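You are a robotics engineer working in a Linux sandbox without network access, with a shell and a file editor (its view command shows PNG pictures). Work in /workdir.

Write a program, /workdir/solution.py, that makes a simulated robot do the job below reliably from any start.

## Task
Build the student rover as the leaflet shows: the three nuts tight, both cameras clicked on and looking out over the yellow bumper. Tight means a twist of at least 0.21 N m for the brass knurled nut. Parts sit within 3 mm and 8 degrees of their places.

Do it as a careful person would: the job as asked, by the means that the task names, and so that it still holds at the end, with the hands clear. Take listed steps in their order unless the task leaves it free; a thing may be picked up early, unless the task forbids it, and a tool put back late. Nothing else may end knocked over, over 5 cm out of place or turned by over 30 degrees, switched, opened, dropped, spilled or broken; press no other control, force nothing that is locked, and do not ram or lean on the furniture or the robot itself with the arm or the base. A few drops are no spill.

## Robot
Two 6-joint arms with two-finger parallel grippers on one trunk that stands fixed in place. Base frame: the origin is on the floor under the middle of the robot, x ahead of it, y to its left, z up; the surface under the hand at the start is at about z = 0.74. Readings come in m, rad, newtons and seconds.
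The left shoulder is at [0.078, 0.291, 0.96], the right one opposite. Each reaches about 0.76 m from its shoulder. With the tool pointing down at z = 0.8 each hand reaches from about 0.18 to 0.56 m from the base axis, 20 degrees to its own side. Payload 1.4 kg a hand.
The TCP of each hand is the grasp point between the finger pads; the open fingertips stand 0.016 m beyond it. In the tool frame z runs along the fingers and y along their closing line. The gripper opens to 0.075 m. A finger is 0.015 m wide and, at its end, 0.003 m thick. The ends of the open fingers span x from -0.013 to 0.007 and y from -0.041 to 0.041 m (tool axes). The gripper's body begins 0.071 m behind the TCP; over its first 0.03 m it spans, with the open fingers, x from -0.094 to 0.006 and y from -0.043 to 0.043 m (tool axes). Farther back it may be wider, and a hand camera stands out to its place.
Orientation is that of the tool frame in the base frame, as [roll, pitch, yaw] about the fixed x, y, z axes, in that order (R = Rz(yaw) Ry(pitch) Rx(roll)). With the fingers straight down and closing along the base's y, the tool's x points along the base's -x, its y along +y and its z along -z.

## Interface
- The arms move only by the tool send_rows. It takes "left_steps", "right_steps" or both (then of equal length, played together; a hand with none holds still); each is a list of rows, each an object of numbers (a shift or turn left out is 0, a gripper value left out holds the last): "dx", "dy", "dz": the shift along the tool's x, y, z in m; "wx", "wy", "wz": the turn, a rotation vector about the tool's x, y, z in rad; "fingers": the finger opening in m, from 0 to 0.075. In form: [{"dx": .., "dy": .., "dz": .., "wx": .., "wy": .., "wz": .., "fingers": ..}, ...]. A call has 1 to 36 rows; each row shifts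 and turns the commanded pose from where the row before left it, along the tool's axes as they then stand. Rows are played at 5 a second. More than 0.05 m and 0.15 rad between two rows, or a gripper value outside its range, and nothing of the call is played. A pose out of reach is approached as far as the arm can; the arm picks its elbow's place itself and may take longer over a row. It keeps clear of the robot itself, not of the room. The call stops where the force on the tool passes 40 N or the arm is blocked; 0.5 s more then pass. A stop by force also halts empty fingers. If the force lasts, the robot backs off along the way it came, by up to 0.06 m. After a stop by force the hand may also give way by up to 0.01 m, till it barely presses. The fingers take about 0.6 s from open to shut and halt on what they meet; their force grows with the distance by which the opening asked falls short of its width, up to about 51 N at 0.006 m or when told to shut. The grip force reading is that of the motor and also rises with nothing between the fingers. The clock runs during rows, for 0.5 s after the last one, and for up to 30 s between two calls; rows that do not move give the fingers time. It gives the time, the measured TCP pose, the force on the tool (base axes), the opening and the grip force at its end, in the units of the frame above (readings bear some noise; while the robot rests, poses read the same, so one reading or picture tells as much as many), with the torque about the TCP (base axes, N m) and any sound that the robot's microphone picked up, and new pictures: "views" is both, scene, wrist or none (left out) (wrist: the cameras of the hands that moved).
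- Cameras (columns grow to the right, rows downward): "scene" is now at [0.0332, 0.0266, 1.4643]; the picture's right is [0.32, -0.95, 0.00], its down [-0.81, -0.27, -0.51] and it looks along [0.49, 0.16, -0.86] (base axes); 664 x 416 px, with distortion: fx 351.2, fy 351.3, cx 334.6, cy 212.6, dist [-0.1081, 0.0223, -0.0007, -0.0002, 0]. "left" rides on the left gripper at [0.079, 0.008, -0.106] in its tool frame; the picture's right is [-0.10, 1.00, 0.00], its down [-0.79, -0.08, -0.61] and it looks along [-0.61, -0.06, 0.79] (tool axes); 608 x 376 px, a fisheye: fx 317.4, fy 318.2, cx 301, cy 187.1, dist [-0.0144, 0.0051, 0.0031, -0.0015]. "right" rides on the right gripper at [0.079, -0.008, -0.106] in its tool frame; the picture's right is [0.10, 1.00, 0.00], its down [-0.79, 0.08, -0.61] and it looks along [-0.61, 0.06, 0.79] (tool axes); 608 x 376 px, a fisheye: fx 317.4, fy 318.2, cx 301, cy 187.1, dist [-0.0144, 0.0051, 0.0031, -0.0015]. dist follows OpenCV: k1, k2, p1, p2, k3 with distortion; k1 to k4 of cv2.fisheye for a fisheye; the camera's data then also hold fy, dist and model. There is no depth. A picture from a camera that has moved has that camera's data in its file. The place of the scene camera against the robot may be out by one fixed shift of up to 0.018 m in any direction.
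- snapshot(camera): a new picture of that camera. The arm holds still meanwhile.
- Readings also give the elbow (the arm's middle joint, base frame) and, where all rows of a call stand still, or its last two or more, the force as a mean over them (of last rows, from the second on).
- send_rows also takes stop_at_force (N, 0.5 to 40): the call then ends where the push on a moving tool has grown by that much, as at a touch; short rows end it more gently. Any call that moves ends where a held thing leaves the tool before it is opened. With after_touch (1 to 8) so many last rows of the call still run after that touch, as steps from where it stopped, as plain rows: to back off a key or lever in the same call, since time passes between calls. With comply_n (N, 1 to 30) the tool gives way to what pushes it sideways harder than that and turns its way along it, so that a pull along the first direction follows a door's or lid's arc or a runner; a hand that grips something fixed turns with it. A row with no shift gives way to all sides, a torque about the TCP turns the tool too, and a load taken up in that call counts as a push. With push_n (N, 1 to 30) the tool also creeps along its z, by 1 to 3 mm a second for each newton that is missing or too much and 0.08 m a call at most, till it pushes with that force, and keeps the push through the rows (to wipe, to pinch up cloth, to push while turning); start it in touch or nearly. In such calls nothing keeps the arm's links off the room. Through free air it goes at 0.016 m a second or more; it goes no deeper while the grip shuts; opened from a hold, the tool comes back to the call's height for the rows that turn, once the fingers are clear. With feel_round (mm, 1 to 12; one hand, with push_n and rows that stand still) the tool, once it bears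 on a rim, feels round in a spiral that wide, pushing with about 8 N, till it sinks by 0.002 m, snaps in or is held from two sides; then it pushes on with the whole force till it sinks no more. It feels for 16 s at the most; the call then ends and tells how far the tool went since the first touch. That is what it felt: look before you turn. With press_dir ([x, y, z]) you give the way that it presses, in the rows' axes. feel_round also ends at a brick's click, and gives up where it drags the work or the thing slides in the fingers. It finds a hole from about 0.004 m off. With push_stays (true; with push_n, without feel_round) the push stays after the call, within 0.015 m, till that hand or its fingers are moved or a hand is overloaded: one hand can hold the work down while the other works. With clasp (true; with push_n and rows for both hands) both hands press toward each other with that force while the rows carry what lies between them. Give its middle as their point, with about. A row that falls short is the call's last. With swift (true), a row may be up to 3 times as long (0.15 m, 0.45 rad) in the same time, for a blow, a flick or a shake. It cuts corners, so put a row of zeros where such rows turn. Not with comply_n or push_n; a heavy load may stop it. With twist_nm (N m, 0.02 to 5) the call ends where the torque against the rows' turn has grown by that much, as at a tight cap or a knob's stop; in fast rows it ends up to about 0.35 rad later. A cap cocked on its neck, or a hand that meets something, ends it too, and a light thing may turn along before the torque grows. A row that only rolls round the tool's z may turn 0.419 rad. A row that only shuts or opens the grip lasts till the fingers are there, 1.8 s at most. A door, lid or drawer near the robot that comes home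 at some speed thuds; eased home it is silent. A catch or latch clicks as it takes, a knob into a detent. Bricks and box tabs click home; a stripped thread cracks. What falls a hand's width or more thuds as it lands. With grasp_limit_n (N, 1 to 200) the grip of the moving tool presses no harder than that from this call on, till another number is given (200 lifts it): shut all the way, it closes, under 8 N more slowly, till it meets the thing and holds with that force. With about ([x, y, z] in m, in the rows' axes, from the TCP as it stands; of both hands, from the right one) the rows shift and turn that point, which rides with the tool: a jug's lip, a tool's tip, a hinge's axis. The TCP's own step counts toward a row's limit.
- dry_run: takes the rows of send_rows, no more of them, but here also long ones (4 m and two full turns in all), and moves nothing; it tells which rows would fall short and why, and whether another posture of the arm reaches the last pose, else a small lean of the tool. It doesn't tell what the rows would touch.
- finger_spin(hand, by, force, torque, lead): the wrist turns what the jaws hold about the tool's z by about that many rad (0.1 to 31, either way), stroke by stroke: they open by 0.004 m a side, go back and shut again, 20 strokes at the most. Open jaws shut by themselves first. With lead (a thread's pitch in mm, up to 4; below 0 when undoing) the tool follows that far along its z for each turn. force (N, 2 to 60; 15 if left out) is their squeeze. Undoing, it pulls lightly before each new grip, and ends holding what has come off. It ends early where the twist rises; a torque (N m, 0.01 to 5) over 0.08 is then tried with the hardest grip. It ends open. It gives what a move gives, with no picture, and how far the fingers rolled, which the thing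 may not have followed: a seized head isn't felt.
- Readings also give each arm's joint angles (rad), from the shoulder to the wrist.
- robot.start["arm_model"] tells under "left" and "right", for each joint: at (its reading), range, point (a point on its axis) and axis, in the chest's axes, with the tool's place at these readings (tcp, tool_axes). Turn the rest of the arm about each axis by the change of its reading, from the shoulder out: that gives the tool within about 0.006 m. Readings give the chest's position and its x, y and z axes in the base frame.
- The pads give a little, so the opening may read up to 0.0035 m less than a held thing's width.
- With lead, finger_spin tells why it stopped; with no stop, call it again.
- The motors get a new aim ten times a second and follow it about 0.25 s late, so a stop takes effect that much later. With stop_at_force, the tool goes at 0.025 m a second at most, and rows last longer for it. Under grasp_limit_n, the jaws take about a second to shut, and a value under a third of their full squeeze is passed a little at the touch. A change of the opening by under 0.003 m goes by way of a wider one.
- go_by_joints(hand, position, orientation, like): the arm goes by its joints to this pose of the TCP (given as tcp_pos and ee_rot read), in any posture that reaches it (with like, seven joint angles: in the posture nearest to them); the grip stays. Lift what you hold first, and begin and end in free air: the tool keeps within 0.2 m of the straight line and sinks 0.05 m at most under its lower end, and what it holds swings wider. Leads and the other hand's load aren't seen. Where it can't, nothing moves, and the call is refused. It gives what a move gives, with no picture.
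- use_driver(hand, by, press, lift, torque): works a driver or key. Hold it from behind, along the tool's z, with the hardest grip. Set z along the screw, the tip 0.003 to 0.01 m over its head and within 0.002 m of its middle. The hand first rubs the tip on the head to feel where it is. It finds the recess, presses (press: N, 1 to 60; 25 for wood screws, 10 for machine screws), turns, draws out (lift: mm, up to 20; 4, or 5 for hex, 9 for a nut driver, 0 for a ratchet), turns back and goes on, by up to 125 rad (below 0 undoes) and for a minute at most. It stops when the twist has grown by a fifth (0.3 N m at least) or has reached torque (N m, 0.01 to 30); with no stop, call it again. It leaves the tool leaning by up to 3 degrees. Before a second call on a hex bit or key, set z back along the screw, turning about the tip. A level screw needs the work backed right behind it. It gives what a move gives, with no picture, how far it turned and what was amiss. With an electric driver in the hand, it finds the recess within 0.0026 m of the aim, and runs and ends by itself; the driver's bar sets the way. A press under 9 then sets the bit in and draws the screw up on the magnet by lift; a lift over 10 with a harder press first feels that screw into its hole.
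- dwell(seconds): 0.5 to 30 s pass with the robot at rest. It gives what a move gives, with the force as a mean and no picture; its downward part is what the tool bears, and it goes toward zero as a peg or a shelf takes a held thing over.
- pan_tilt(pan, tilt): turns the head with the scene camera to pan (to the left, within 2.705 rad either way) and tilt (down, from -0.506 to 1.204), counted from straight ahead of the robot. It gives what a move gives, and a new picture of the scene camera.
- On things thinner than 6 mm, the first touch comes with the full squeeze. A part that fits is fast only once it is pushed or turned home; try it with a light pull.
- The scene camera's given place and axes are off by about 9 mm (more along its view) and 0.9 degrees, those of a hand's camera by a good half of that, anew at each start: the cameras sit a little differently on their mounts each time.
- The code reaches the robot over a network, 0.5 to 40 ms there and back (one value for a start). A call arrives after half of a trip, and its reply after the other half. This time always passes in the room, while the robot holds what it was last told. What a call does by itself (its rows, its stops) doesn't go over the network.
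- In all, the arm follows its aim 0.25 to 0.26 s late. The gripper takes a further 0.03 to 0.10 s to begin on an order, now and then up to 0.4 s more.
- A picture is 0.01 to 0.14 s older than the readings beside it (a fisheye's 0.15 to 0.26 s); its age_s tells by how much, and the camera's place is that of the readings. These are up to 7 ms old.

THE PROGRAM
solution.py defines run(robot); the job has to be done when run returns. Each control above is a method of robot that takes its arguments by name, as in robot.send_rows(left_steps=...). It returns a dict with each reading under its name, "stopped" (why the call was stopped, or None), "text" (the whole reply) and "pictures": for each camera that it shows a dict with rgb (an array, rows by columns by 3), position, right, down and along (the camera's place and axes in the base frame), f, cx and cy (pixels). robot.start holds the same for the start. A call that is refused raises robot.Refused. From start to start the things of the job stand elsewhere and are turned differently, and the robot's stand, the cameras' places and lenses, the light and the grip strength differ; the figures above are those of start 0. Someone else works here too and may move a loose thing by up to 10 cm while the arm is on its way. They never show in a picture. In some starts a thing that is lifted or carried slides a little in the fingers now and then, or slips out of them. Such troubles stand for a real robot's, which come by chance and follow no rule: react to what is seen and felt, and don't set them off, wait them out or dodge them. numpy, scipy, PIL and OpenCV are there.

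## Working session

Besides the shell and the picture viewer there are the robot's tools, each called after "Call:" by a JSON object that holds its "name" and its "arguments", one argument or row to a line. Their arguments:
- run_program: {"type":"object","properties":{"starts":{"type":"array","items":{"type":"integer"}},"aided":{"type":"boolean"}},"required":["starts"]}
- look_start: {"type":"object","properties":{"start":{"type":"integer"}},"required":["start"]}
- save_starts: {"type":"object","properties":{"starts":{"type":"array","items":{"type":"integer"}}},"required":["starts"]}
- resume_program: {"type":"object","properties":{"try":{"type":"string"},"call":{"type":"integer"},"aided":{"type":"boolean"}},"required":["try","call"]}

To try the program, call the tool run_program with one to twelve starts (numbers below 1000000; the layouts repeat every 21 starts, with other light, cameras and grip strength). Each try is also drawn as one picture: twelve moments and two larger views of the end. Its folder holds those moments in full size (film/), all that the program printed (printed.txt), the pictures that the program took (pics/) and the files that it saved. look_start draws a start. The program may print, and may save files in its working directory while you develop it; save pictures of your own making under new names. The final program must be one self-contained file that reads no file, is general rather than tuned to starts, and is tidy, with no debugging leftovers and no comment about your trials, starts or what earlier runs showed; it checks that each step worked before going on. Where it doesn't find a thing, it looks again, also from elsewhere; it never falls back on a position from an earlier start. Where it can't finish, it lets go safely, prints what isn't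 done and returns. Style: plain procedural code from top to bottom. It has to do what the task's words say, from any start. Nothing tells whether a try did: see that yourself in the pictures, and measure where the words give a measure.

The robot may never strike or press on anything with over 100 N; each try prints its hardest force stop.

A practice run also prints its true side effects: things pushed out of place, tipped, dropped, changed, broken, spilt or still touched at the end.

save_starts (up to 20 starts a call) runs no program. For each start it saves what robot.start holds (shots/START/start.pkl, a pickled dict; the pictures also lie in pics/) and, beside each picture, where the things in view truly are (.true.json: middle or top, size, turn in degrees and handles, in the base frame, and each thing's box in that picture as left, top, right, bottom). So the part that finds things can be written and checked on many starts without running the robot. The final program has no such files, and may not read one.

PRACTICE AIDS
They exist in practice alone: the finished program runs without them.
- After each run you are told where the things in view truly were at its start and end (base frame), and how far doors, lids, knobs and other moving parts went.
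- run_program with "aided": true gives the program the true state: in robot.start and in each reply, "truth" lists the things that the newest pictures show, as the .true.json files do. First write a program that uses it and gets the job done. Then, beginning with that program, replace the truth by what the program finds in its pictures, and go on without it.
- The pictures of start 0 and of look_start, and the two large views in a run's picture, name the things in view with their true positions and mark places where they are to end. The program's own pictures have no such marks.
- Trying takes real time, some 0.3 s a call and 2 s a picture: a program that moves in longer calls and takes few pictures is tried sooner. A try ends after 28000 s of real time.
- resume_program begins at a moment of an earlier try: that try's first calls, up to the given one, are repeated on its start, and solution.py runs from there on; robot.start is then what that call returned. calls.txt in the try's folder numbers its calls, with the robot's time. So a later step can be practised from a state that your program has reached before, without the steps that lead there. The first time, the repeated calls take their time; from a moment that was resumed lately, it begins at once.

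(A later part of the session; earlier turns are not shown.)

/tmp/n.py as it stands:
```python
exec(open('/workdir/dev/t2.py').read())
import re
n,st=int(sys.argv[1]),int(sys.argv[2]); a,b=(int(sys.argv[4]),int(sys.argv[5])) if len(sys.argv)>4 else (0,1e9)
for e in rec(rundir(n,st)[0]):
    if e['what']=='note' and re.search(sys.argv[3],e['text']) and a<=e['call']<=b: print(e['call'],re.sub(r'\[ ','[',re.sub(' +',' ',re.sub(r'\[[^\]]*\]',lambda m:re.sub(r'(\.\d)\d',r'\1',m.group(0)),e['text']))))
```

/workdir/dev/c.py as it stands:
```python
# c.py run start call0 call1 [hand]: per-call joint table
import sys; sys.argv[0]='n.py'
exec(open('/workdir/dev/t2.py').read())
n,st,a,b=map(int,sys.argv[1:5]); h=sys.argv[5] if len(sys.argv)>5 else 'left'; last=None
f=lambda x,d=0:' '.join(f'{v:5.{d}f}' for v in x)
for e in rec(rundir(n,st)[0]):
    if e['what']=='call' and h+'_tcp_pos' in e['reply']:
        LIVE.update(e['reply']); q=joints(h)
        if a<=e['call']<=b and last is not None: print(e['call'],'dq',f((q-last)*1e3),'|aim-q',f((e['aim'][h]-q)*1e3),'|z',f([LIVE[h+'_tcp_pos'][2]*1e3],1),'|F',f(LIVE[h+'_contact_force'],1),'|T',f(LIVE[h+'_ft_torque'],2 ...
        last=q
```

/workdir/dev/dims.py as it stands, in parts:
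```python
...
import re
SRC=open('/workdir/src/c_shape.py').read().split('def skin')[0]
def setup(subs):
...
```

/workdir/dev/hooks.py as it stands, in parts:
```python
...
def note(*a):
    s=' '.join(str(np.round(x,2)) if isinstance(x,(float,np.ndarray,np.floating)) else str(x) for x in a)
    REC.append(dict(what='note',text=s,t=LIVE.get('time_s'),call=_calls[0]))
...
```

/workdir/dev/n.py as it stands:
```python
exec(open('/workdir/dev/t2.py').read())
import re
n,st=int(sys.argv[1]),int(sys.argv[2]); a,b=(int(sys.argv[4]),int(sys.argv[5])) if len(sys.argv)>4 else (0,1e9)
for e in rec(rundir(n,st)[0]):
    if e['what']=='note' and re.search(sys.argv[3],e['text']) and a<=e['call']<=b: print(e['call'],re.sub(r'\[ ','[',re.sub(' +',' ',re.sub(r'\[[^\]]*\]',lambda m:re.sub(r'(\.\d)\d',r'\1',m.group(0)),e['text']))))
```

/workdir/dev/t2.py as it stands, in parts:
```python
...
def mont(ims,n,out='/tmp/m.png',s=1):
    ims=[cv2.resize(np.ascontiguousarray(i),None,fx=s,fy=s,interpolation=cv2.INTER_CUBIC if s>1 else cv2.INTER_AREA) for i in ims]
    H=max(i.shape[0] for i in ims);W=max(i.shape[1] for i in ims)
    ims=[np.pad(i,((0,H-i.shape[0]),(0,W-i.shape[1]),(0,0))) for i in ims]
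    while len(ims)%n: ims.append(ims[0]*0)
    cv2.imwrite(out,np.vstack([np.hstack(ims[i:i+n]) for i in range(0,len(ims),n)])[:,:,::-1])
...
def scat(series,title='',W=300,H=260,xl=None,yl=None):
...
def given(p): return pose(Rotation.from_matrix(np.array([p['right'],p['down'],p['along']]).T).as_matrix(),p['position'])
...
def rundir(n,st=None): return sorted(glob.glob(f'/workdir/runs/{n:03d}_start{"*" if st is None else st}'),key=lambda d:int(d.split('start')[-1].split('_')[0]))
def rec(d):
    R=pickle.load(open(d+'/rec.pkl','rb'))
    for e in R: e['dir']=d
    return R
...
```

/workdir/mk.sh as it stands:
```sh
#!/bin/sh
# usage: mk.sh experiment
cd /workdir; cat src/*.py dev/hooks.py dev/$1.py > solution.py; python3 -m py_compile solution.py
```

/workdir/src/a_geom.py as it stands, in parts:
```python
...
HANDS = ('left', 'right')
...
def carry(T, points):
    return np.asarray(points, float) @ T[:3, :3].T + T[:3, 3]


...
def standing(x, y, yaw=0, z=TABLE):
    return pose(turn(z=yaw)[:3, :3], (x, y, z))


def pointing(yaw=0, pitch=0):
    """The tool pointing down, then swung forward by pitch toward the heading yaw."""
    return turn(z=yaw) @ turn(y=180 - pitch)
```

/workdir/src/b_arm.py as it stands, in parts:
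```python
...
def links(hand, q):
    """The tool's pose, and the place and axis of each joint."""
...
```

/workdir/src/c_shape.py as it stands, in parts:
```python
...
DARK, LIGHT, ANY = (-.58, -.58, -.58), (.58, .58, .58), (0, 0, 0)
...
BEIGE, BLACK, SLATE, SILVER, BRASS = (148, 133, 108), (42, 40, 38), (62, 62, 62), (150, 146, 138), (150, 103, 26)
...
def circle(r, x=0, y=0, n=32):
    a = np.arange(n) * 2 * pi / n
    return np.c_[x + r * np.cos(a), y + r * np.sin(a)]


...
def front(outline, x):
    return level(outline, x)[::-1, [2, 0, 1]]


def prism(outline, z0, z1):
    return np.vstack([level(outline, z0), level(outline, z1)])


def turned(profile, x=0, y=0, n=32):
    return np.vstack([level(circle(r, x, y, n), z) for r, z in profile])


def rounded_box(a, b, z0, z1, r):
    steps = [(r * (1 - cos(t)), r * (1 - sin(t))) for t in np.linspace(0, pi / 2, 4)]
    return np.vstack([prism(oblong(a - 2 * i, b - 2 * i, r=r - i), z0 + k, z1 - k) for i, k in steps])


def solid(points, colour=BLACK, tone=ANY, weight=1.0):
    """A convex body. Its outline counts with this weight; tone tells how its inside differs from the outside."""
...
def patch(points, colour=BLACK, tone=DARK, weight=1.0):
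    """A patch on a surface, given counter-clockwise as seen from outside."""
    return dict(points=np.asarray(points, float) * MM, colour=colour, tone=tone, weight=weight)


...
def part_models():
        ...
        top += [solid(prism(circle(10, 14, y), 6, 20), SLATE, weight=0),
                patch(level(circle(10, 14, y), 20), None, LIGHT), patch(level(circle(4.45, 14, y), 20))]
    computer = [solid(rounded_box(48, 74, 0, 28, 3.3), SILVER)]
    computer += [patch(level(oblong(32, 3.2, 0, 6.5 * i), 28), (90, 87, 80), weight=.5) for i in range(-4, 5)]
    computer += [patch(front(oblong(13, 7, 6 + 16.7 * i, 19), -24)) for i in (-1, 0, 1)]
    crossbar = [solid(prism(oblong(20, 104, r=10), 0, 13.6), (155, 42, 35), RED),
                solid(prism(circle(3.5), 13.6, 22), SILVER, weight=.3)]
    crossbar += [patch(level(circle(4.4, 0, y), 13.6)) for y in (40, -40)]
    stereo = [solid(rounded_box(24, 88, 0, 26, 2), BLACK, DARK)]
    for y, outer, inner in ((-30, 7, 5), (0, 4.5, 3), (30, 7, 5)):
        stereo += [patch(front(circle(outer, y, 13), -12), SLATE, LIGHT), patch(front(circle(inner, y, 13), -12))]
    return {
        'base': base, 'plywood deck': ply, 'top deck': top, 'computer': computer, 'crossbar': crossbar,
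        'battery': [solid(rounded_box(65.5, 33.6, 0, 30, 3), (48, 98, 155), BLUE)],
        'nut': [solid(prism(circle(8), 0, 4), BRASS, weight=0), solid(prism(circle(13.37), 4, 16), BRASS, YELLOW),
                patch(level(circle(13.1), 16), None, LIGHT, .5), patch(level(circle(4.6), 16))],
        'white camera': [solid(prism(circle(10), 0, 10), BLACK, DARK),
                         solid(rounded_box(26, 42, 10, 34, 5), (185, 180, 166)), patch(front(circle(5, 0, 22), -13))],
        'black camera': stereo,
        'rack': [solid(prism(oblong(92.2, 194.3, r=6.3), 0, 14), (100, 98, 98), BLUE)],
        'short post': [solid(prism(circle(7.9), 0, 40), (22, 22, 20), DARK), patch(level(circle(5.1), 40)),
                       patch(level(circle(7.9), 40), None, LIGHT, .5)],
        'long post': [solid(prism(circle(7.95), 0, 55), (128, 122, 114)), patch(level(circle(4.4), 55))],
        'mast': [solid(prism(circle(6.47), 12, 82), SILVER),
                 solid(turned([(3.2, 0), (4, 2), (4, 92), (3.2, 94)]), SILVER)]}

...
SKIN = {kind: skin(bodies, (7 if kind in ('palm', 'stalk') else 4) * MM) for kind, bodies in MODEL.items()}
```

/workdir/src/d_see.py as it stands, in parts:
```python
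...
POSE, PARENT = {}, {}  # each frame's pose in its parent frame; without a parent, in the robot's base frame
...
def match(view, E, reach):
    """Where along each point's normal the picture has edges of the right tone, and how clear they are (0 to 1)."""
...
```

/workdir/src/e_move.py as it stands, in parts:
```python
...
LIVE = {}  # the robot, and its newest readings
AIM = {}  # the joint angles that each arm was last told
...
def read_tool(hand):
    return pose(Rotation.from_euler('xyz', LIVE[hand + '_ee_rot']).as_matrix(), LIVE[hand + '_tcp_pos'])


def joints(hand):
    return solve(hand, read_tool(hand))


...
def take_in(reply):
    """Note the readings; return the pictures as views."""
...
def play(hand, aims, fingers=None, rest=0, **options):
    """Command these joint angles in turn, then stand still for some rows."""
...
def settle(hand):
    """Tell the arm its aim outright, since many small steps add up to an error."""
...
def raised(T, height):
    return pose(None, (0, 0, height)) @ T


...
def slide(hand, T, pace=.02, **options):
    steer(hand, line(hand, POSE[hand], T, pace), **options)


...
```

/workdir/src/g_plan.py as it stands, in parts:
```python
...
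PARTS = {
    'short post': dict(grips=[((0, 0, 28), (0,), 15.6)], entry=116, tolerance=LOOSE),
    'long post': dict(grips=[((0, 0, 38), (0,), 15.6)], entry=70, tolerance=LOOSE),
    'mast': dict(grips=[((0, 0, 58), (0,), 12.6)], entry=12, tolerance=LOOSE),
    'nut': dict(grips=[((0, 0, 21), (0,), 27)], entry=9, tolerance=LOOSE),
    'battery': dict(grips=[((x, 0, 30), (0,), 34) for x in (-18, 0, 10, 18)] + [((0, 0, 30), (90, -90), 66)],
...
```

View /tmp/m.png

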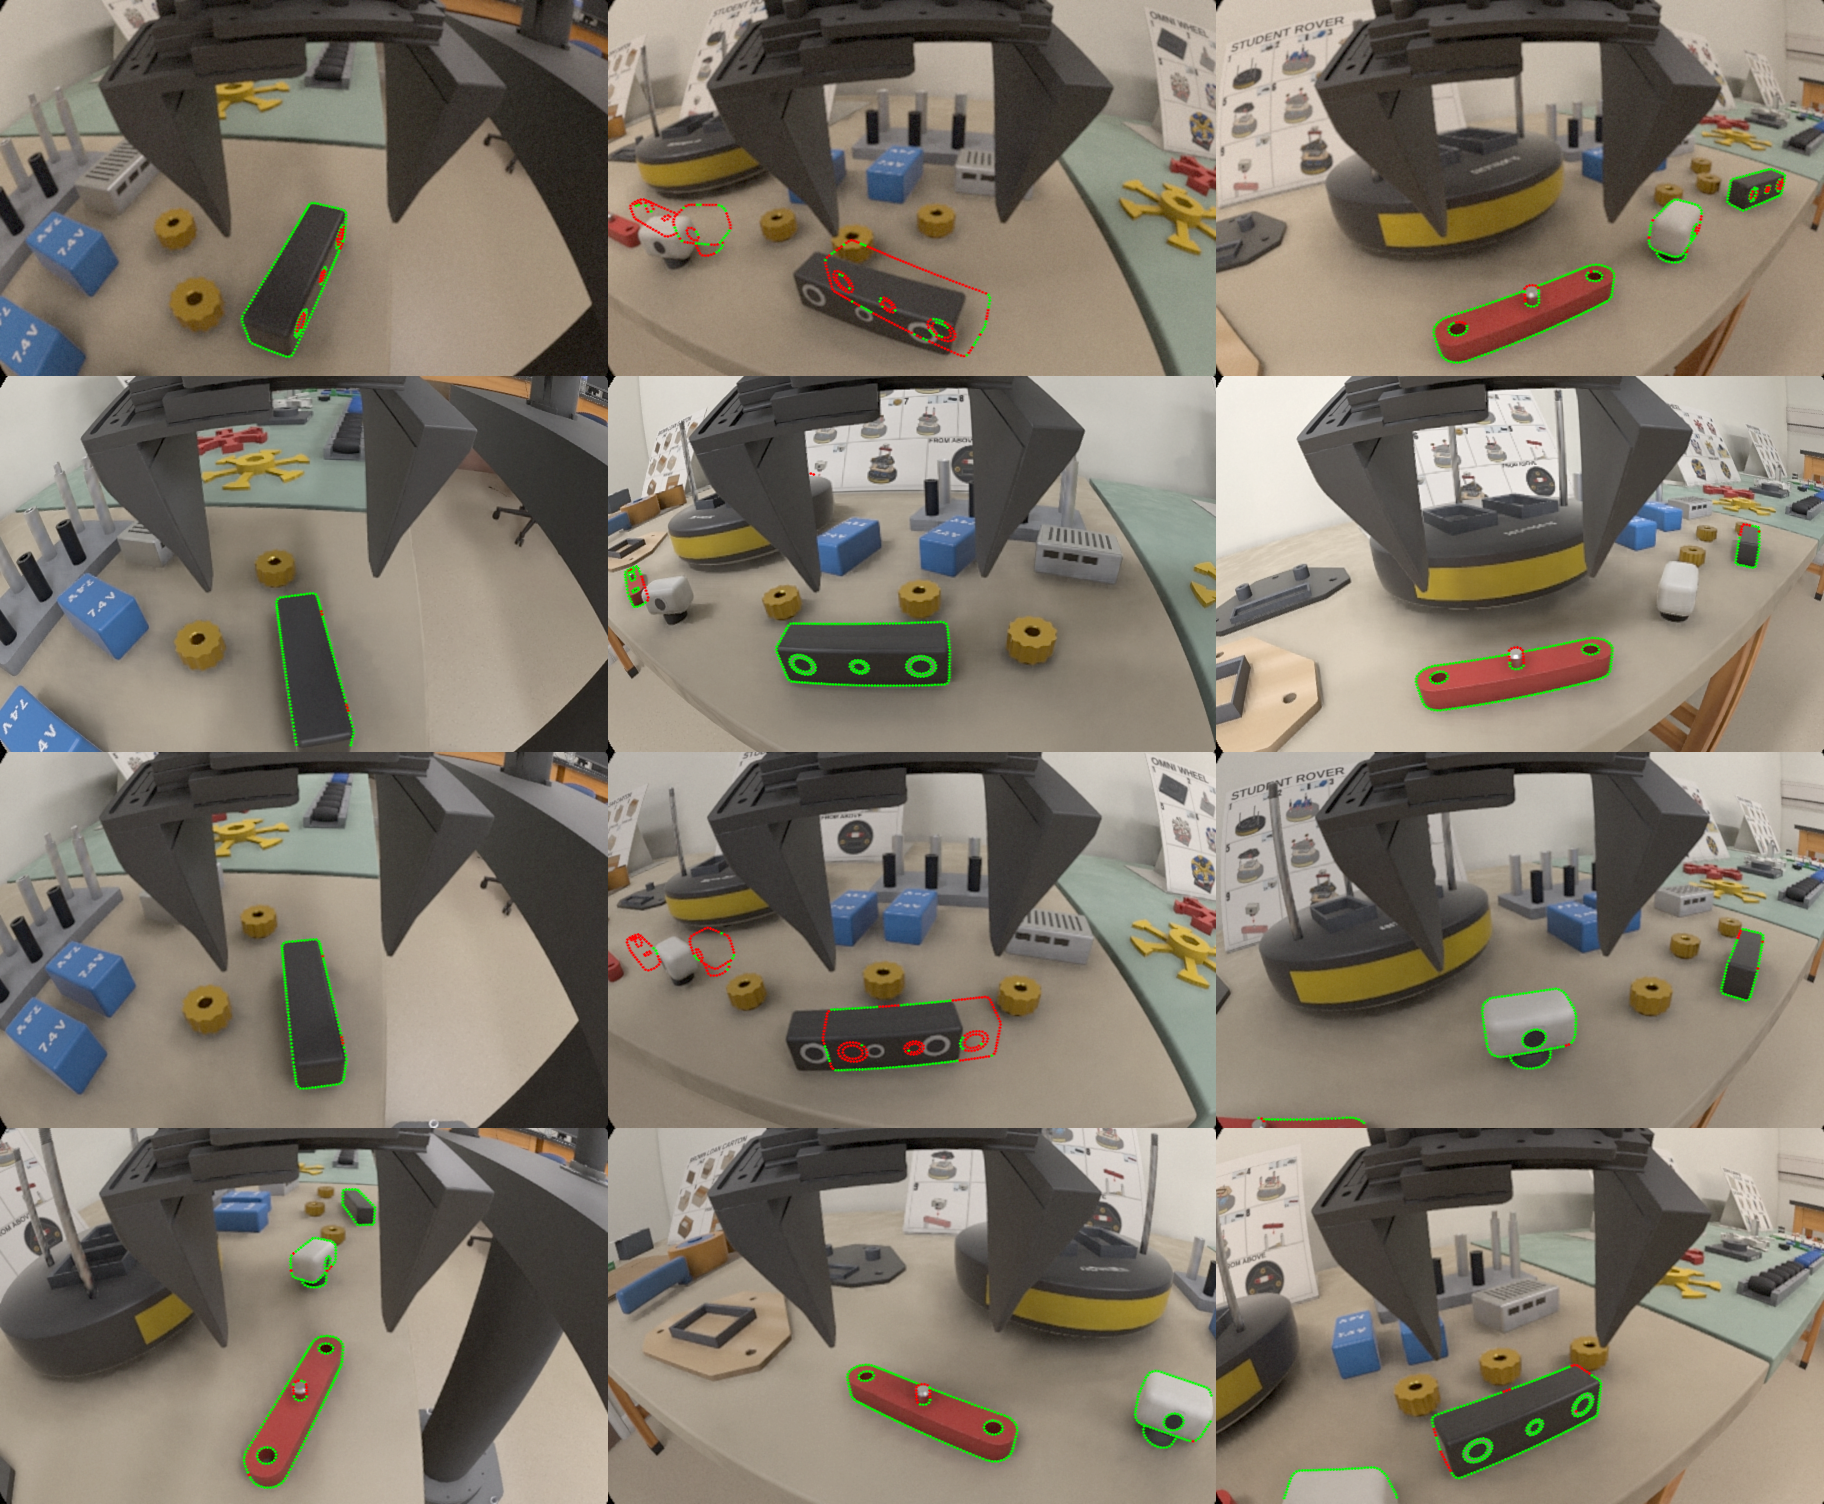

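```bash
cd /workdir; python3 dev/c.py 15 9 38 50; python3 dev/n.py 15 9 . ; sed -n 40,60p runs/015_start9/calls.txt | cut -c1-250; cat > /tmp/d.py <<'E'
exec(open('/workdir/dev/t2.py').read())
for st in (5,9):
  for e in rec(rundir(15,st)[0]):
    if e['what']=='call' and 39<e['call']<47: 
        LIVE.update(e['reply']); print(e['call'],e['name'],e['reply']['time_s'],e['reply']['left_joint angles'],joints('left'),e['aim']['left'])
E
python3 /tmp/d.py
```

```text
38 dq   -65  -124   247  -319  -356  -838 |aim-q   -11   -30    18   -18   -29   -40 |z 810.1 |F   4.4  -5.0  -1.2 |T  0.06  0.06 -0.09 w  75.0 
40 dq    -1     0    -1     1    -3    -5 |aim-q   -10   -31    19   -19   -26   -35 |z 810.2 |F   3.4  -3.9  -2.5 |T  0.08  0.09 -0.10 w  75.0 
42 dq    -0    -0     0    -0    -0    -0 |aim-q   -17   189  -350   585  -179  -973 |z 810.2 |F   3.3  -3.5  -1.8 |T  0.05  0.08 -0.13 w  75.0 
43 dq   -11   167  -331   532  -155  -896 |aim-q    -5    21   -19    53   -24   -78 |z 809.9 |F  -1.7   5.5   0.7 |T -0.09  0.04 -0.03 w  75.0 
45 dq   548  -362   538  -296   617  2201 |aim-q     6   -19     8    -6    10    13 |z 811.4 |F   4.0  -2.7  -1.6 |T  0.06  0.07  0.06 w  75.0 
46 dq    -0     0    -1     1     0     4 |aim-q     7   -19     9    -6    10     9 |z 811.5 |F   3.2  -3.2  -2.1 |T  0.04  0.04  0.05 w  75.0 
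48 dq     9  -187   305  -459  -221  -844 |aim-q     2   -18     9    -9   -15   -14 |z 815.5 |F   3.0  -2.5  -1.0 |T  0.03  0.08 -0.07 w  75.0 
49 dq     1     0    -1     0     2     0 |aim-q     1   -19    10    -9   -17   -14 |z 815.6 |F   3.3  -2.8  -1.6 |T  0.04  0.08 -0.08 w  75.0 
34 CHECK survey cpu 22 real 105
39 REFUSED
62 CHECK end cpu 24 real 147
40 74.2 s snapshot
41 75.0 s send_rows
42 76.1 s go_by_joints
43 76.1 s snapshot
44 80.5 s send_rows
45 81.3 s go_by_joints
46 81.3 s snapshot
47 84.3 s send_rows
48 85.0 s go_by_joints
49 85.1 s snapshot
50 88.2 s send_rows
51 88.9 s go_by_joints
52 88.9 s snapshot
53 93.4 s send_rows
54 94.1 s go_by_joints
55 94.1 s snapshot
56 97.2 s send_rows
57 97.9 s go_by_joints
58 97.9 s snapshot
59 101.0 s send_rows
60 101.8 s go_by_joints
41 send_rows 75.0 [1.049, 0.527, 0.0, 1.925, 0.246, 1.888, 0.543] [-1.05  0.53  1.92  0.25 -0.32 -0.54] [-1.06  0.73  1.53  0.86 -0.47 -1.47]
42 go_by_joints 76.0 [1.059, 0.71, 0.0, 1.546, 0.81, 2.018, 1.393] [-1.06  0.71  1.55  0.81 -0.45 -1.39] [-1.06  0.73  1.53  0.86 -0.47 -1.47]
44 send_rows 80.5 [0.307, 0.14, 0.0, 2.393, 0.459, 1.363, -1.016] [-0.31  0.14  2.4   0.46  0.21  1.01] [-0.3   0.12  2.41  0.45  0.22  1.03]
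45 go_by_joints 81.2 [0.307, 0.14, 0.0, 2.395, 0.459, 1.363, -1.018] [-0.31  0.14  2.39  0.46  0.21  1.02] [-0.3   0.12  2.41  0.45  0.22  1.03]
40 send_rows 74.2 [1.038, 0.429, 0.0, 2.066, 0.157, 1.82, 0.553] [-1.04  0.43  2.07  0.16 -0.25 -0.55] [-1.05  0.4   2.08  0.14 -0.28 -0.59]
42 send_rows 75.0 [1.038, 0.429, 0.0, 2.066, 0.157, 1.82, 0.553] [-1.04  0.43  2.07  0.16 -0.25 -0.55] [-1.06  0.62  1.72  0.74 -0.43 -1.53]
43 go_by_joints 76.1 [1.049, 0.595, 0.0, 1.737, 0.689, 1.974, 1.449] [-1.05  0.6   1.74  0.69 -0.4  -1.45] [-1.06  0.62  1.72  0.74 -0.43 -1.53]
45 send_rows 80.5 [0.501, 0.234, 0.0, 2.272, 0.394, 1.358, -0.752] [-0.5   0.23  2.27  0.39  0.21  0.75] [-0.5   0.22  2.28  0.39  0.22  0.76]
46 go_by_joints 81.3 [0.501, 0.234, 0.0, 2.272, 0.394, 1.358, -0.754] [-0.5   0.23  2.27  0.39  0.21  0.75] [-0.5   0.22  2.28  0.39  0.22  0.76]
```

```bash
cd /workdir; cat > /tmp/d.py <<'E'
exec(open('/workdir/dev/t2.py').read())
for st in (9,):
  for e in rec(rundir(15,st)[0]):
    if e['what']=='call' and e['call'] in (38,42,43): 
        print(e['call'],e['name'],e['opts'],e['reply']['text'],list(e['reply']))
import collections,re
C=collections.Counter()
for n in (12,13,14,15):
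  for d in rundir(n):
    for e in rec(d):
        if e['what']=='call':
            for l in e['reply']['text'].split('\n'):
                if not re.match(r'(left_|right_|time_s|chest|head)',l): C[re.sub(r'-?[\d.]+','#',l)]+=1
for k,v in C.items(): print(v,k)
E
python3 /tmp/d.py
```

```text
38 send_rows {} time_s: 73.5
left_tcp_pos: [0.2816, -0.0394, 0.8101]
left_ee_rot: [-3.07, 0.538, 2.735]
left_contact_force: [4.4, -5.0, -1.2]
left_ft_torque: [0.06, 0.06, -0.09]
left_width: 0.075
left_gripper_force: 0.1
left_joint angles: [1.038, 0.429, 0.0, 2.066, 0.157, 1.819, 0.55]
left_elbow: [0.126, 0.1879, 1.2]
right_tcp_pos: [0.4599, -0.3915, 1.1186]
right_ee_rot: [3.14, 0.869, 2.917]
right_contact_force: [1.9, 0.9, -1.0]
right_ft_torque: [0.06, 0.08, -0.08]
right_width: 0.075
right_gripper_force: 0.1
right_joint angles: [-0.225, -0.01, 0.0, 1.485, 0.799, 1.567, 0.0]
right_elbow: [0.0771, -0.304, 1.224]
left joints allow a turn about the tool's z of: [1.396, -1.396]
chest position: [-0.0002, 0.0002, 0.96]
chest axes: [[1.0, 0.0, 0.0], [0.0, 1.0, 0.0], [0.0, 0.0, 1.0]]
head pan, tilt: [0.351, 1.002] ['stopped', 'text', 'time_s', 'left_tcp_pos', 'left_ee_rot', 'left_contact_force', 'left_ft_torque', 'left_width', 'left_gripper_force', 'left_joint angles', 'left_elbow', 'right_tcp_pos', 'right_ee_rot', 'right_contact_force', 'right_ft_torque', 'right_width', 'right_gripper_force', 'right_joint angles', 'right_elbow', "left joints allow a turn about the tool's z of", 'chest position', 'chest axes', 'head pan, tilt', 'truth']
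42 send_rows {} time_s: 75.0
left_tcp_pos: [0.2816, -0.0396, 0.8102]
left_ee_rot: [-3.07, 0.539, 2.74]
left_contact_force: [3.3, -3.5, -1.8]
left_ft_torque: [0.05, 0.08, -0.13]
left_width: 0.075
left_gripper_force: 0.0
left_joint angles: [1.038, 0.429, 0.0, 2.066, 0.157, 1.82, 0.553]
left_elbow: [0.126, 0.1879, 1.2]
left hand out of reach, approached as far as the arm can: row 1 (row 1: the arm would meet the robot's body; short by 0.015 m and 0.087 rad)
right_tcp_pos: [0.46, -0.3917, 1.1186]
right_ee_rot: [3.14, 0.869, 2.917]
right_contact_force: [0.9, 1.0, -1.1]
right_ft_torque: [0.01, 0.15, -0.08]
right_width: 0.075
right_gripper_force: 0.0
right_joint angles: [-0.227, -0.01, 0.0, 1.484, 0.799, 1.567, 0.0]
right_elbow: [0.0771, -0.304, 1.224]
left joints allow a turn about the tool's z of: [1.396, -1.396]
chest position: [-0.0002, 0.0002, 0.96]
chest axes: [[1.0, 0.0, 0.0], [0.0, 1.0, 0.0], [0.0, 0.0, 1.0]]
head pan, tilt: [0.351, 1.002] ['stopped', 'text', 'time_s', 'left_tcp_pos', 'left_ee_rot', 'left_contact_force', 'left_ft_torque', 'left_width', 'left_gripper_force', 'left_joint angles', 'left_elbow', 'left hand out of reach, approached as far as the arm can', 'right_tcp_pos', 'right_ee_rot', 'right_contact_force', 'right_ft_torque', 'right_width', 'right_gripper_force', 'right_joint angles', 'right_elbow', "left joints allow a turn about the tool's z of", 'chest position', 'chest axes', 'head pan, tilt', 'truth']
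43 go_by_joints {'hand': 'left', 'position': [0.28524349293758966, -0.03835031892087599, 0.8060246400030339], 'like': [1.038, 0.429, 0.0, 2.066, 0.157, 1.82, 0.553], 'orientation': [-3.0897728915496, 0.4302097908344935, -2.643201346247911]} time_s: 76.1
left_tcp_pos: [0.2865, -0.044, 0.8099]
left_ee_rot: [-3.063, 0.414, -2.7]
left_contact_force: [-1.7, 5.5, 0.7]
left_ft_torque: [-0.09, 0.04, -0.03]
left_width: 0.075
left_gripper_force: 0.0
left_joint angles: [1.049, 0.595, 0.0, 1.737, 0.689, 1.974, 1.449]
left_elbow: [0.144, 0.154, 1.179]
right_tcp_pos: [0.46, -0.3917, 1.1187]
right_ee_rot: [3.14, 0.869, 2.917]
right_contact_force: [1.8, 0.5, -0.5]
right_ft_torque: [0.01, 0.11, -0.05]
right_width: 0.075
right_gripper_force: 0.0
right_joint angles: [-0.227, -0.01, 0.0, 1.484, 0.799, 1.567, 0.0]
right_elbow: [0.0771, -0.304, 1.224]
chest position: [-0.0002, 0.0002, 0.96]
chest axes: [[1.0, 0.0, 0.0], [0.0, 1.0, 0.0], [0.0, 0.0, 1.0]]
head pan, tilt: [0.351, 1.002] ['stopped', 'text', 'time_s', 'left_tcp_pos', 'left_ee_rot', 'left_contact_force', 'left_ft_torque', 'left_width', 'left_gripper_force', 'left_joint angles', 'left_elbow', 'right_tcp_pos', 'right_ee_rot', 'right_contact_force', 'right_ft_torque', 'right_width', 'right_gripper_force', 'right_joint angles', 'right_elbow', 'chest position', 'chest axes', 'head pan, tilt', 'truth']
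1154 left joints allow a turn about the tool's z of: [#, #]
73 right joints allow a turn about the tool's z of: [#, #]
1 every row is in reach
1 left hand would fall short: row # (row #: joint # at its end (# is at the shoulder); short by # m and # rad; no clear posture reaches the last pose from here)
2 left hand out of reach, approached as far as the arm can: row # (row #: the arm would meet the robot's body; short by # m and # rad)
```

```bash
cd /workdir; ls runs/015_start9/film; python3 -c "
import cv2,glob
f=sorted(glob.glob('runs/015_start9/film/*'));a=cv2.imread(f[7]);b=cv2.imread('start0/pics/000_scene.png');print(a.shape)
import numpy as np
h=416;a=cv2.resize(a,(a.shape[1]*h//a.shape[0],h));cv2.imwrite('/tmp/m.png',np.hstack([a,b]))"
```

```text
00_0s.png
01_8s.png
02_28s.png
03_37s.png
04_46s.png
05_60s.png
06_65s.png
07_76s.png
08_81s.png
09_88s.png
10_101s.png
11_102s.png
(400, 640, 3)
```

View /tmp/m.png

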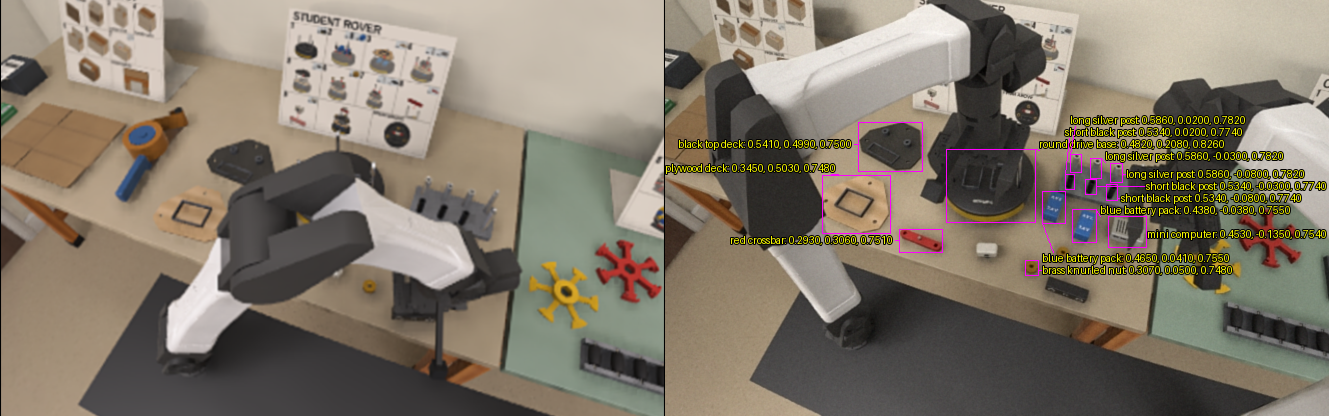

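```bash
cd /workdir; cat > /tmp/d.py <<'E'
exec(open('/workdir/dev/t2.py').read())
j=json.load(open('start0/pics/000_scene.json')); print(j)
K=np.array([[j['f'],0,j['cx']],[0,j['fy'],j['cy']],[0,0,1]]); T=given(j)
for uv in ((130,264),(475,385),(87,377),(185,330)):
    r=T[:3,:3]@np.append(cv2.undistortPoints(np.float32([[uv]]),K,np.array(j['dist']))[0,0],1)
    print([T[:3,3]+r*(z-T[2,3])/r[2] for z in (.893,.87)])
np.set_printoptions(precision=3)
for st in (5,7,9,11):
  for e in rec(rundir(15,st)[0]):
    if e['what']=='call' and 35<e['call']<45: 
        LIVE.update(e['reply']); P=carry(read_tool('left'),SKIN['stalk']); Q=carry(links('left',e['aim']['left'])[0],SKIN['stalk']); print(st,e['call'],e['name'],P[P[:,0].argmin()],P[:,2].min(),Q[Q[:,0].argmin()],[v for k,v in e['reply'].items() if 'reach' in k])
E
python3 /tmp/d.py
```

```text
{'position': [0.0332, 0.0266, 1.4643], 'right': [0.3181, -0.948, 0.0], 'down': [-0.8133, -0.2729, -0.5139], 'along': [0.4872, 0.1635, -0.8579], 'f': 351.2, 'cx': 334.6, 'cy': 212.6, 'fy': 351.3, 'dist': [-0.1081, 0.0223, -0.0007, -0.0002, 0], 'model': 'radial', 'age_s': 0.032}
[array([0.14, 0.45, 0.89]), array([0.14, 0.47, 0.87])]
[array([ 0.14, -0.16,  0.89]), array([ 0.14, -0.17,  0.87])]
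[array([-0.05,  0.41,  0.89]), array([-0.06,  0.42,  0.87])]
[array([0.07, 0.29, 0.89]), array([0.07, 0.31, 0.87])]
5 36 go_by_joints [0.244 0.068 0.903] 0.8737795596569087 [0.243 0.07  0.896] []
5 38 send_rows [ 0.154 -0.004  0.864] 0.8383501367495544 [ 0.152 -0.007  0.869] []
5 39 go_by_joints [ 0.153 -0.005  0.864] 0.8383152323778095 [ 0.152 -0.007  0.869] []
5 41 send_rows [ 0.152 -0.008  0.864] 0.8380014358613259 [ 0.156 -0.096  0.875] ["row 1 (row 1: the arm would meet the robot's body; short by 0.009 m and 0.052 rad)"]
5 42 go_by_joints [ 0.156 -0.091  0.88 ] 0.8532928706681884 [ 0.156 -0.096  0.875] []
5 44 send_rows [0.257 0.343 0.908] 0.8789210079535217 [0.258 0.344 0.907] []
7 36 go_by_joints [0.263 0.076 0.907] 0.8781880990073756 [0.261 0.077 0.898] []
7 38 send_rows [ 0.17  -0.001  0.869] 0.8434799334138507 [ 0.168 -0.003  0.872] []
7 39 go_by_joints [ 0.169 -0.001  0.869] 0.8430741058513008 [ 0.168 -0.003  0.872] []
7 41 send_rows [ 0.176 -0.087  0.882] 0.8554585050406541 [ 0.175 -0.09   0.877] []
7 42 go_by_joints [ 0.176 -0.088  0.883] 0.8558705631462441 [ 0.175 -0.09   0.877] []
7 44 send_rows [0.242 0.409 0.907] 0.8780007596935193 [0.241 0.409 0.902] []
9 36 go_by_joints [0.226 0.088 0.899] 0.8702313900280867 [0.225 0.088 0.894] []
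9 38 send_rows [0.139 0.011 0.87 ] 0.842143832965194 [0.136 0.005 0.874] []
9 40 send_rows [0.139 0.01  0.87 ] 0.8421094101294733 [0.136 0.005 0.874] []
9 42 send_rows [0.139 0.01  0.87 ] 0.8421094101294733 [ 0.148 -0.084  0.88 ] ["row 1 (row 1: the arm would meet the robot's body; short by 0.015 m and 0.087 rad)"]
9 43 go_by_joints [ 0.146 -0.078  0.886] 0.8581530275611203 [ 0.148 -0.084  0.88 ] []
11 36 go_by_joints [0.243 0.102 0.9  ] 0.8721535429398847 [0.242 0.102 0.894] []
11 38 send_rows [0.153 0.023 0.871] 0.8449498402440058 [0.151 0.02  0.874] []
11 39 go_by_joints [0.152 0.022 0.871] 0.8448375461513113 [0.151 0.02  0.874] []
11 41 send_rows [ 0.155 -0.064  0.886] 0.8595494222272896 [ 0.156 -0.066  0.882] []
11 42 go_by_joints [ 0.155 -0.064  0.887] 0.8596009115601908 [ 0.156 -0.066  0.882] []
11 44 send_rows [0.243 0.318 0.905] 0.8764746537103375 [0.244 0.32  0.904] []
```

```bash
cd /workdir; cat > /tmp/d.py <<'E'
exec(open('/workdir/dev/t2.py').read())
X=[];Y=[]
for n in (11,12,13):
  for d in rundir(n):
    for e in rec(d):
        if e['what']=='call' and 'left_tcp_pos' in e['reply'] and e['name']=='send_rows':
            LIVE.update(e['reply']); q=joints('left'); T,pl,ax=links('left',q); dq=e['aim']['left']-q
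            if abs(dq).max()>.2: continue
            J=np.vstack([np.cross(ax,T[:3,3]-pl).T,ax.T]); X.append(dq); Y.append(-J.T@np.r_[LIVE['left_contact_force'],LIVE['left_ft_torque']])
X=np.array(X);Y=np.array(Y); print(len(X))
for j in range(6): print(j,np.polyfit(X[:,j],Y[:,j],1),1/np.polyfit(Y[:,j],X[:,j],1)[0],np.corrcoef(X[:,j],Y[:,j])[0,1])
mont([scat([(X[:,j],Y[:,j])],f'j{j+1}') for j in range(6)],6)
E
python3 /tmp/d.py
```

```text
1692
0 [26.98  0.08] 350.0558827463766 0.2776422360646658
1 [31.37 -0.05] 114.50545478979856 0.5234062435741562
2 [45.02  0.19] 236.42666160310924 0.4363637130475406
3 [-18.41  -0.01] -291.41290445922124 -0.25133578408349316
4 [ 1.99 -0.04] 175.0570367490627 0.10669821519357896
5 [8.   0.02] 35.716318957562635 0.47324396940954877
```

View /tmp/m.png

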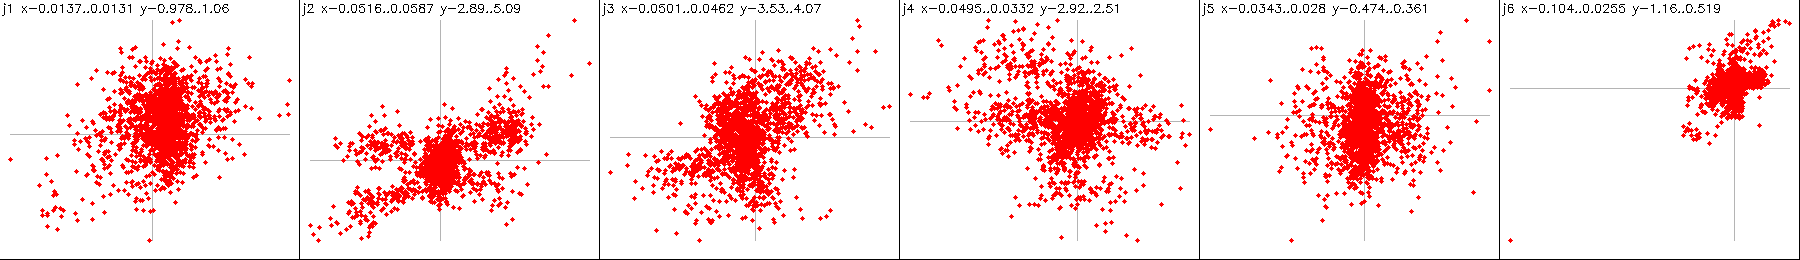

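```bash
cd /workdir; python3 - <<'E'
s=open('src/c_shape.py').read()
s=s.replace("rounded_box(24, 88, 0, 26, 2)","rounded_box(23.8, 88, 0, 26, 3)").replace("((-30, 7, 5), (0, 4.5, 3), (30, 7, 5))","((-30.1, 7.15, 4.95), (0, 4.7, 3.1), (30.1, 7.15, 4.95))").replace("y, 13), -12)","y, 15.7), -11.9)")
s=s.replace("circle(10), 0, 10), BLACK","circle(10.9), 0, 10), BLACK").replace("solid(rounded_box(26, 42, 10, 34, 5), (185, 180, 166)), patch(front(circle(5, 0, 22), -13))]","solid(rounded_box(26.2, 44.2, 9.9, 34.2, 6.4), (172, 168, 158), LIGHT),\n                         patch(front(circle(5.65, 0, 21.9), -13.1))]")
s=s.replace("13.6","13.5").replace("circle(4.4, 0, y), 13.5","circle(4.55, 0, y), 13.5").replace("solid(prism(circle(3.5), 13.5, 22), SILVER, weight=.3)","solid(turned([(3.5, 13.5), (4, 20), (3.4, 22), (1.6, 23.6)]), SILVER, weight=.3)")
open('src/c_shape.py','w').write(s)
E
cat > dev/x4.py <<'E'
def experiment(robot):
    LIVE['robot']=robot; take_in(robot.start); h='left'
    for k in HANDS: AIM[k]=joints(k)
    KP=np.array([80,80,80,10,10,10.])
    for yaw,pitch in ((10,0),(10,25),(60,22)):
        slide(h,standing(.40,.37,0,.93)@pointing(yaw,pitch),fingers=0); settle(h)
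        slide(h,standing(.40,.37,0,.79)@pointing(yaw,pitch)); settle(h)
        for z in np.arange(.78,.71,-.005):
            slide(h,standing(.40,.37,0,z)@pointing(yaw,pitch),free_air=False)
            if POSE[h][2,3]-z>.005: break
        q=joints(h); T,pl,ax=links(h,q); tau=np.cross(ax,carry(T,(0,0,.016))-pl)@(0,0,-1.)
        note('press',yaw,pitch,tau*100)
        for F in (0,8,16,24,30,0):
            play(h,list(np.linspace(AIM[h],q+tau*F/KP,4)[1:]),rest=4); note(F,(joints(h)-q)*1e3,(AIM[h]-joints(h))*1e3,LIVE[h+'_contact_force'],LIVE[h+'_ft_torque'],[v for k,v in LIVE.items() if 'mean' in k or 'reach' in k])
    slide(h,raised(POSE[h],.1))
E
./mk.sh x4
```

```text
(no output)
```

Call:
{"name": "run_program", "arguments": {
  "starts": [0],
  "aided": true
}}

```text
start 0: the program ran to its end; ended at 84 s after 54 calls; force stops 0; side effects: none; picture: runs/016_start0/film.png
truly, at the start (base frame, m): round drive base middle [0.482, 0.208, 0.826], turned -79.0 degrees; blue battery pack middle [0.465, 0.041, 0.755], turned -93.0 degrees; blue battery pack middle [0.438, -0.038, 0.755], turned -93.0 degrees; short black post middle [0.534, 0.02, 0.774], turned -90.0 degrees; long silver post middle [0.586, 0.02, 0.782], turned -90.0 degrees; short black post middle [0.534, -0.03, 0.774], turned -90.0 degrees; long silver post middle [0.586, -0.03, 0.782], turned -90.0 degrees; short black post middle [0.534, -0.08, 0.774], turned -90.0 degrees; long silver post middle [0.586, -0.08, 0.782], turned -90.0 degrees; plywood deck middle [0.345, 0.503, 0.748], turned -95.0 degrees; mini computer middle [0.453, -0.135, 0.754], turned -92.0 degrees; black top deck middle [0.541, 0.499, 0.75], turned -104.0 degrees; mast rod middle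 [0.534, -0.13, 0.789], turned -90.0 degrees; mast rod middle [0.586, -0.13, 0.789], turned -90.0 degrees; red crossbar middle [0.293, 0.306, 0.751], turned -94.0 degrees; brass knurled nut middle [0.307, 0.05, 0.748], turned -177.0 degrees
truly, at the end (base frame, m): round drive base middle [0.482, 0.208, 0.826], turned -79.0 degrees; blue battery pack middle [0.465, 0.041, 0.755], turned -93.0 degrees; blue battery pack middle [0.438, -0.038, 0.755], turned -93.0 degrees; short black post middle [0.534, 0.02, 0.774], turned -90.0 degrees; long silver post middle [0.586, 0.02, 0.782], turned -90.0 degrees; short black post middle [0.534, -0.03, 0.774], turned -90.0 degrees; long silver post middle [0.586, -0.03, 0.782], turned -90.0 degrees; short black post middle [0.534, -0.08, 0.774], turned -90.0 degrees; long silver post middle [0.586, -0.08, 0.782], turned -90.0 degrees; plywood deck middle [0.345, 0.503, 0.748], turned -95.0 degrees; mini computer middle [0.453, -0.135, 0.754], turned -92.0 degrees; black top deck middle [0.541, 0.499, 0.75], turned -104.0 degrees; mast rod middle [0.534, -0.13, 0.789], turned -90.0 degrees; mast rod middle [0.586, -0.13, 0.789], turned -90.0 degrees; red crossbar middle [0.293, 0.306, 0.751], turned -94.0 degrees; brass knurled nut middle [0.307, 0.05, 0.748], turned -177.0 degrees
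```

```bash
cd /workdir; python3 dev/n.py 16 0 .
```

```text
12 press 10 0 [0. 32.7 15.0 -4.3 0.1 0. ]
13 0 [-1.6 -2.7 0.5 2.1 -1.1 0.3] [1.6 2.7 -0.5 -2.1 1.1 -0.3] [0.2, -0.2, 0.8] [0.0, -0.0, 0.0] [[0.6, 0.0, 1.1], [0.3, 0.4, -0.0]]
14 8 [-1.8 -0.6 1.7 -1.1 -1.1 0.1] [1.8 33.3 13.3 -33.4 2.0 -0.1 ] [0.5, 0.6, 7.9] [-0.0, 0.0, 0.0] [[1.6, 0.2, 7.6], [0.0, 0.0, 0.2]]
15 16 [-0.3 0.4 3.7 -4.2 -1.1 0.6] [0.3 64.9 26.3 -64.8 2.8 -0.6] [-0.7, 0.1, 15.8] [0.0, 0.0, -0.0] [[-0.7, 0.1, 14.3], [0.3, 0.2, 0.2]]
16 24 [-0.9 2.7 4.5 -7.3 -1.1 1.0] [0.9 95.3 40.6 -96.4 3.7 -1.0] [3.3, 0.8, 22.6] [-0.0, -0.0, -0.0] [[2.8, 0.8, 22.2], [0.1, -0.1, 0.3]]
17 30 [0.2 3.5 7.5 -12.0 -0.9 0.2] [-0.2 119.0 48.8 -117.5 4.1 -0.2] [-0.2, 0.5, 27.0] [0.0, -0.0, 0.0] [[0.1, -0.0, 26.9], [0.2, 0.2, 0.0]]
18 0 [0.0 -4.9 4.2 -1.3 -0.9 0.0] [-0.0 4.9 -4.2 1.3 0.9 -0.0] [-1.4, -0.5, 1.3] [0.0, -0.0, -0.0] [[-1.3, -0.6, 1.7], [0.4, -0.0, 0.0]]
29 press 10 25 [0. 33.6 22.0 7.1 -0.0 -0.0]
30 0 [0.0 -3.6 0.7 0.9 0.5 0.8] [-0.0 3.6 -0.7 -0.9 -0.5 -0.8] [-1.1, -0.6, 2.6] [0.0, -0.0, 0.0] [[-1.0, -0.4, 3.4], [0.1, 0.0, 0.0]]
31 8 [-0.8 -1.8 2.0 2.8 -0. 0.2] [0.8 35.5 20.0 54.5 -0.7 -0.2] [0.3, 0.2, 7.0] [0.0, -0.0, -0.0] [[0.3, 0.0, 7.0], [0.0, 0.2, 0.1]]
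32 16 [-0.8 1.3 2.6 8.0 -0.3 0.3 ] [0.8 66.0 41.5 106.8 -1.1 -0.4 ] [-0.8, -0.8, 13.5] [-0.0, 0.0, 0.0] [[0.5, -0.0, 13.2], [0.0, -0.0, 0.1]]
33 24 [-2.9 5.1 7.1 11.6 -3.0 -0.4] [2.9 95.9 59.0 160.6 0.8 0.3] [-0.1, 0.2, 21.5] [0.0, -0.0, -0.0] [[-0.4, 0.2, 21.6], [0.0, -0.0, 0.0]]
34 30 [1.3 16.7 8.1 11.1 -1.3 -0.1] [-1.3 109.6 74.6 204.2 -1.4 -0.0] [1.3, -0.5, 26.0] [0.0, -0.1, 0.0] [[0.8, -0.0, 24.7], [-0.1, 0.2, -0.0]]
35 0 [1.1 -1.8 -4.6 9.5 0.3 1.0] [-1.1 1.8 4.6 -9.5 -0.3 -1.0] [-2.4, -1.5, 2.6] [0.0, -0.0, 0.0] [[-1.7, -0.7, 3.4], [0.2, 0.0, 0.1]]
47 press 60 22 [0. 32.9 19.9 3.4 2.0 -0.0]
48 0 [1.4 -4.0 -1.8 5.7 0.1 0.4 ] [-1.4 4.0 1.8 -5.7 -0.1 -0.4 ] [-0.6, -1.0, 2.1] [0.0, -0.0, 0.0] [[-0.7, -0.5, 3.1], [0.1, -0.1, -0.1]]
49 8 [-0.7 -1.7 0.8 3.0 -0.5 -0.4] [0.7 34.6 19.0 24.8 17. 0.3] [-0.2, -0.1, 8.0] [-0.0, 0.0, -0.0] [[-0.4, 0.3, 8.1], [0.1, -0.1, 0.2]]
50 16 [-0.5 0.8 1. 5.6 3.0 -0.7] [0.5 65.0 38.9 50.0 29.9 0.6] [0.9, 0.8, 14.0] [-0.0, 0.0, -0.0] [[0.5, 0.6, 14.2], [0.4, 0.2, 0.1]]
51 24 [1.5 3.3 7.2 8.1 5.5 -0.1] [-1.5 95.5 52.5 75.3 43.9 -0.0] [0.2, 0.6, 22.9] [0.0, -0.0, 0.0] [[0.3, 0.3, 22.1], [0.1, 0.0, 0.2]]
52 30 [0.3 12.1 9.4 7.2 4.9 0.6] [-0.3 111.4 65.3 97.1 56.9 -0.8] [-0.3, 0.9, 26.1] [-0.0, -0.0, 0.0] [[0.2, 0.6, 25.8], [-0.0, 0.1, -0.3]]
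53 0 [1.5 -4.2 -0.2 4.3 0.1 0.5] [-1.5 4.2 0.2 -4.3 -0.1 -0.5] [0.0, -0.3, 2.9] [0.0, 0.0, 0.0] [[-0.5, -0.5, 3.5], [-0.1, 0.1, -0.2]]
54 CHECK end cpu 1 real 67
```

```bash
cd /workdir; cat > /tmp/d.py <<'E'
exec(open('/workdir/dev/t2.py').read())
import collections
S=collections.defaultdict(lambda:collections.defaultdict(list))
for st in (1,2,3):
    for e in rec(rundir(12,st)[0]):
        if e['what']!='note': continue
        t=e['text']; import re
        if t.startswith(('PLAN','bring')): k=re.match(r'\w+ ([a-z ]+?)(#| \d| left| right)',t).group(1)
        f=[float(x) for x in re.findall(r'(?<![#\d])-?\d+\.\d*',t)]
        if t.startswith('pick look'): S[k]['pick'].append(f[0])
        if t.startswith('gripped'): S[k]['grip'].append(f[2])
        if t.startswith('load'): S[k]['load'].append(f[0]); S[k]['base'].append(f[1])
        if t.startswith('SEATED'): S[k]['seat'].append(f[0]); S[k]['dxy'].append(hypot(*f[1:3])); S[k]['dz'].append(f[3])
        if t.startswith('down'): S[k]['down'].append(f[2]+PARTS[k]['entry'])
for k,v in S.items(): print(k,' | '.join(f'{a} {min(b):.2f} {np.median(b):.2f} {max(b):.2f}' for a,b in v.items()))
E
python3 /tmp/d.py
```

```text
short post pick 0.79 0.82 0.84 | grip 0.72 0.77 0.83 | load 0.29 0.73 0.85 | base 0.65 0.78 0.86 | down 24.25 29.38 34.42 | seat 0.48 0.69 0.75 | dxy 0.12 0.46 0.82 | dz -0.97 -0.22 0.37
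battery pick 0.65 0.85 0.86 | grip 0.66 0.83 0.86 | load 0.16 0.30 0.85 | base 0.44 0.72 0.76 | down -0.59 0.68 1.78 | seat 0.16 0.29 0.40 | dxy 0.10 0.80 1.56 | dz -1.14 -0.39 0.28
plywood deck pick 0.71 0.72 0.73 | grip 0.70 0.72 0.73 | load 0.68 0.72 0.75 | base 0.44 0.61 0.85 | down -1.03 -0.12 0.01 | seat 0.70 0.70 0.73 | dxy 0.49 0.52 0.80 | dz 0.02 0.21 0.26
long post pick 0.61 0.70 0.75 | grip 0.53 0.61 0.71 | load 0.59 0.77 0.88 | base 0.43 0.71 0.79 | down -1.29 -0.30 0.36 | seat 0.69 0.76 0.79 | dxy 0.35 0.59 1.22 | dz -0.33 0.11 0.28
computer pick 0.80 0.84 0.88 | grip 0.64 0.83 0.86 | load 0.63 0.85 0.90 | base 0.48 0.61 0.74 | down 0.72 1.08 2.97 | seat 0.84 0.89 0.89 | dxy 0.17 0.99 1.17 | dz -0.83 -0.36 0.22
top deck pick 0.80 0.82 0.84 | grip 0.74 0.76 0.79 | load 0.73 0.75 0.77 | base 0.00 0.00 0.77 | down 0.28 0.55 0.96 | seat 0.77 0.79 0.83 | dxy 0.63 1.03 1.40 | dz -0.38 0.19 0.74
```

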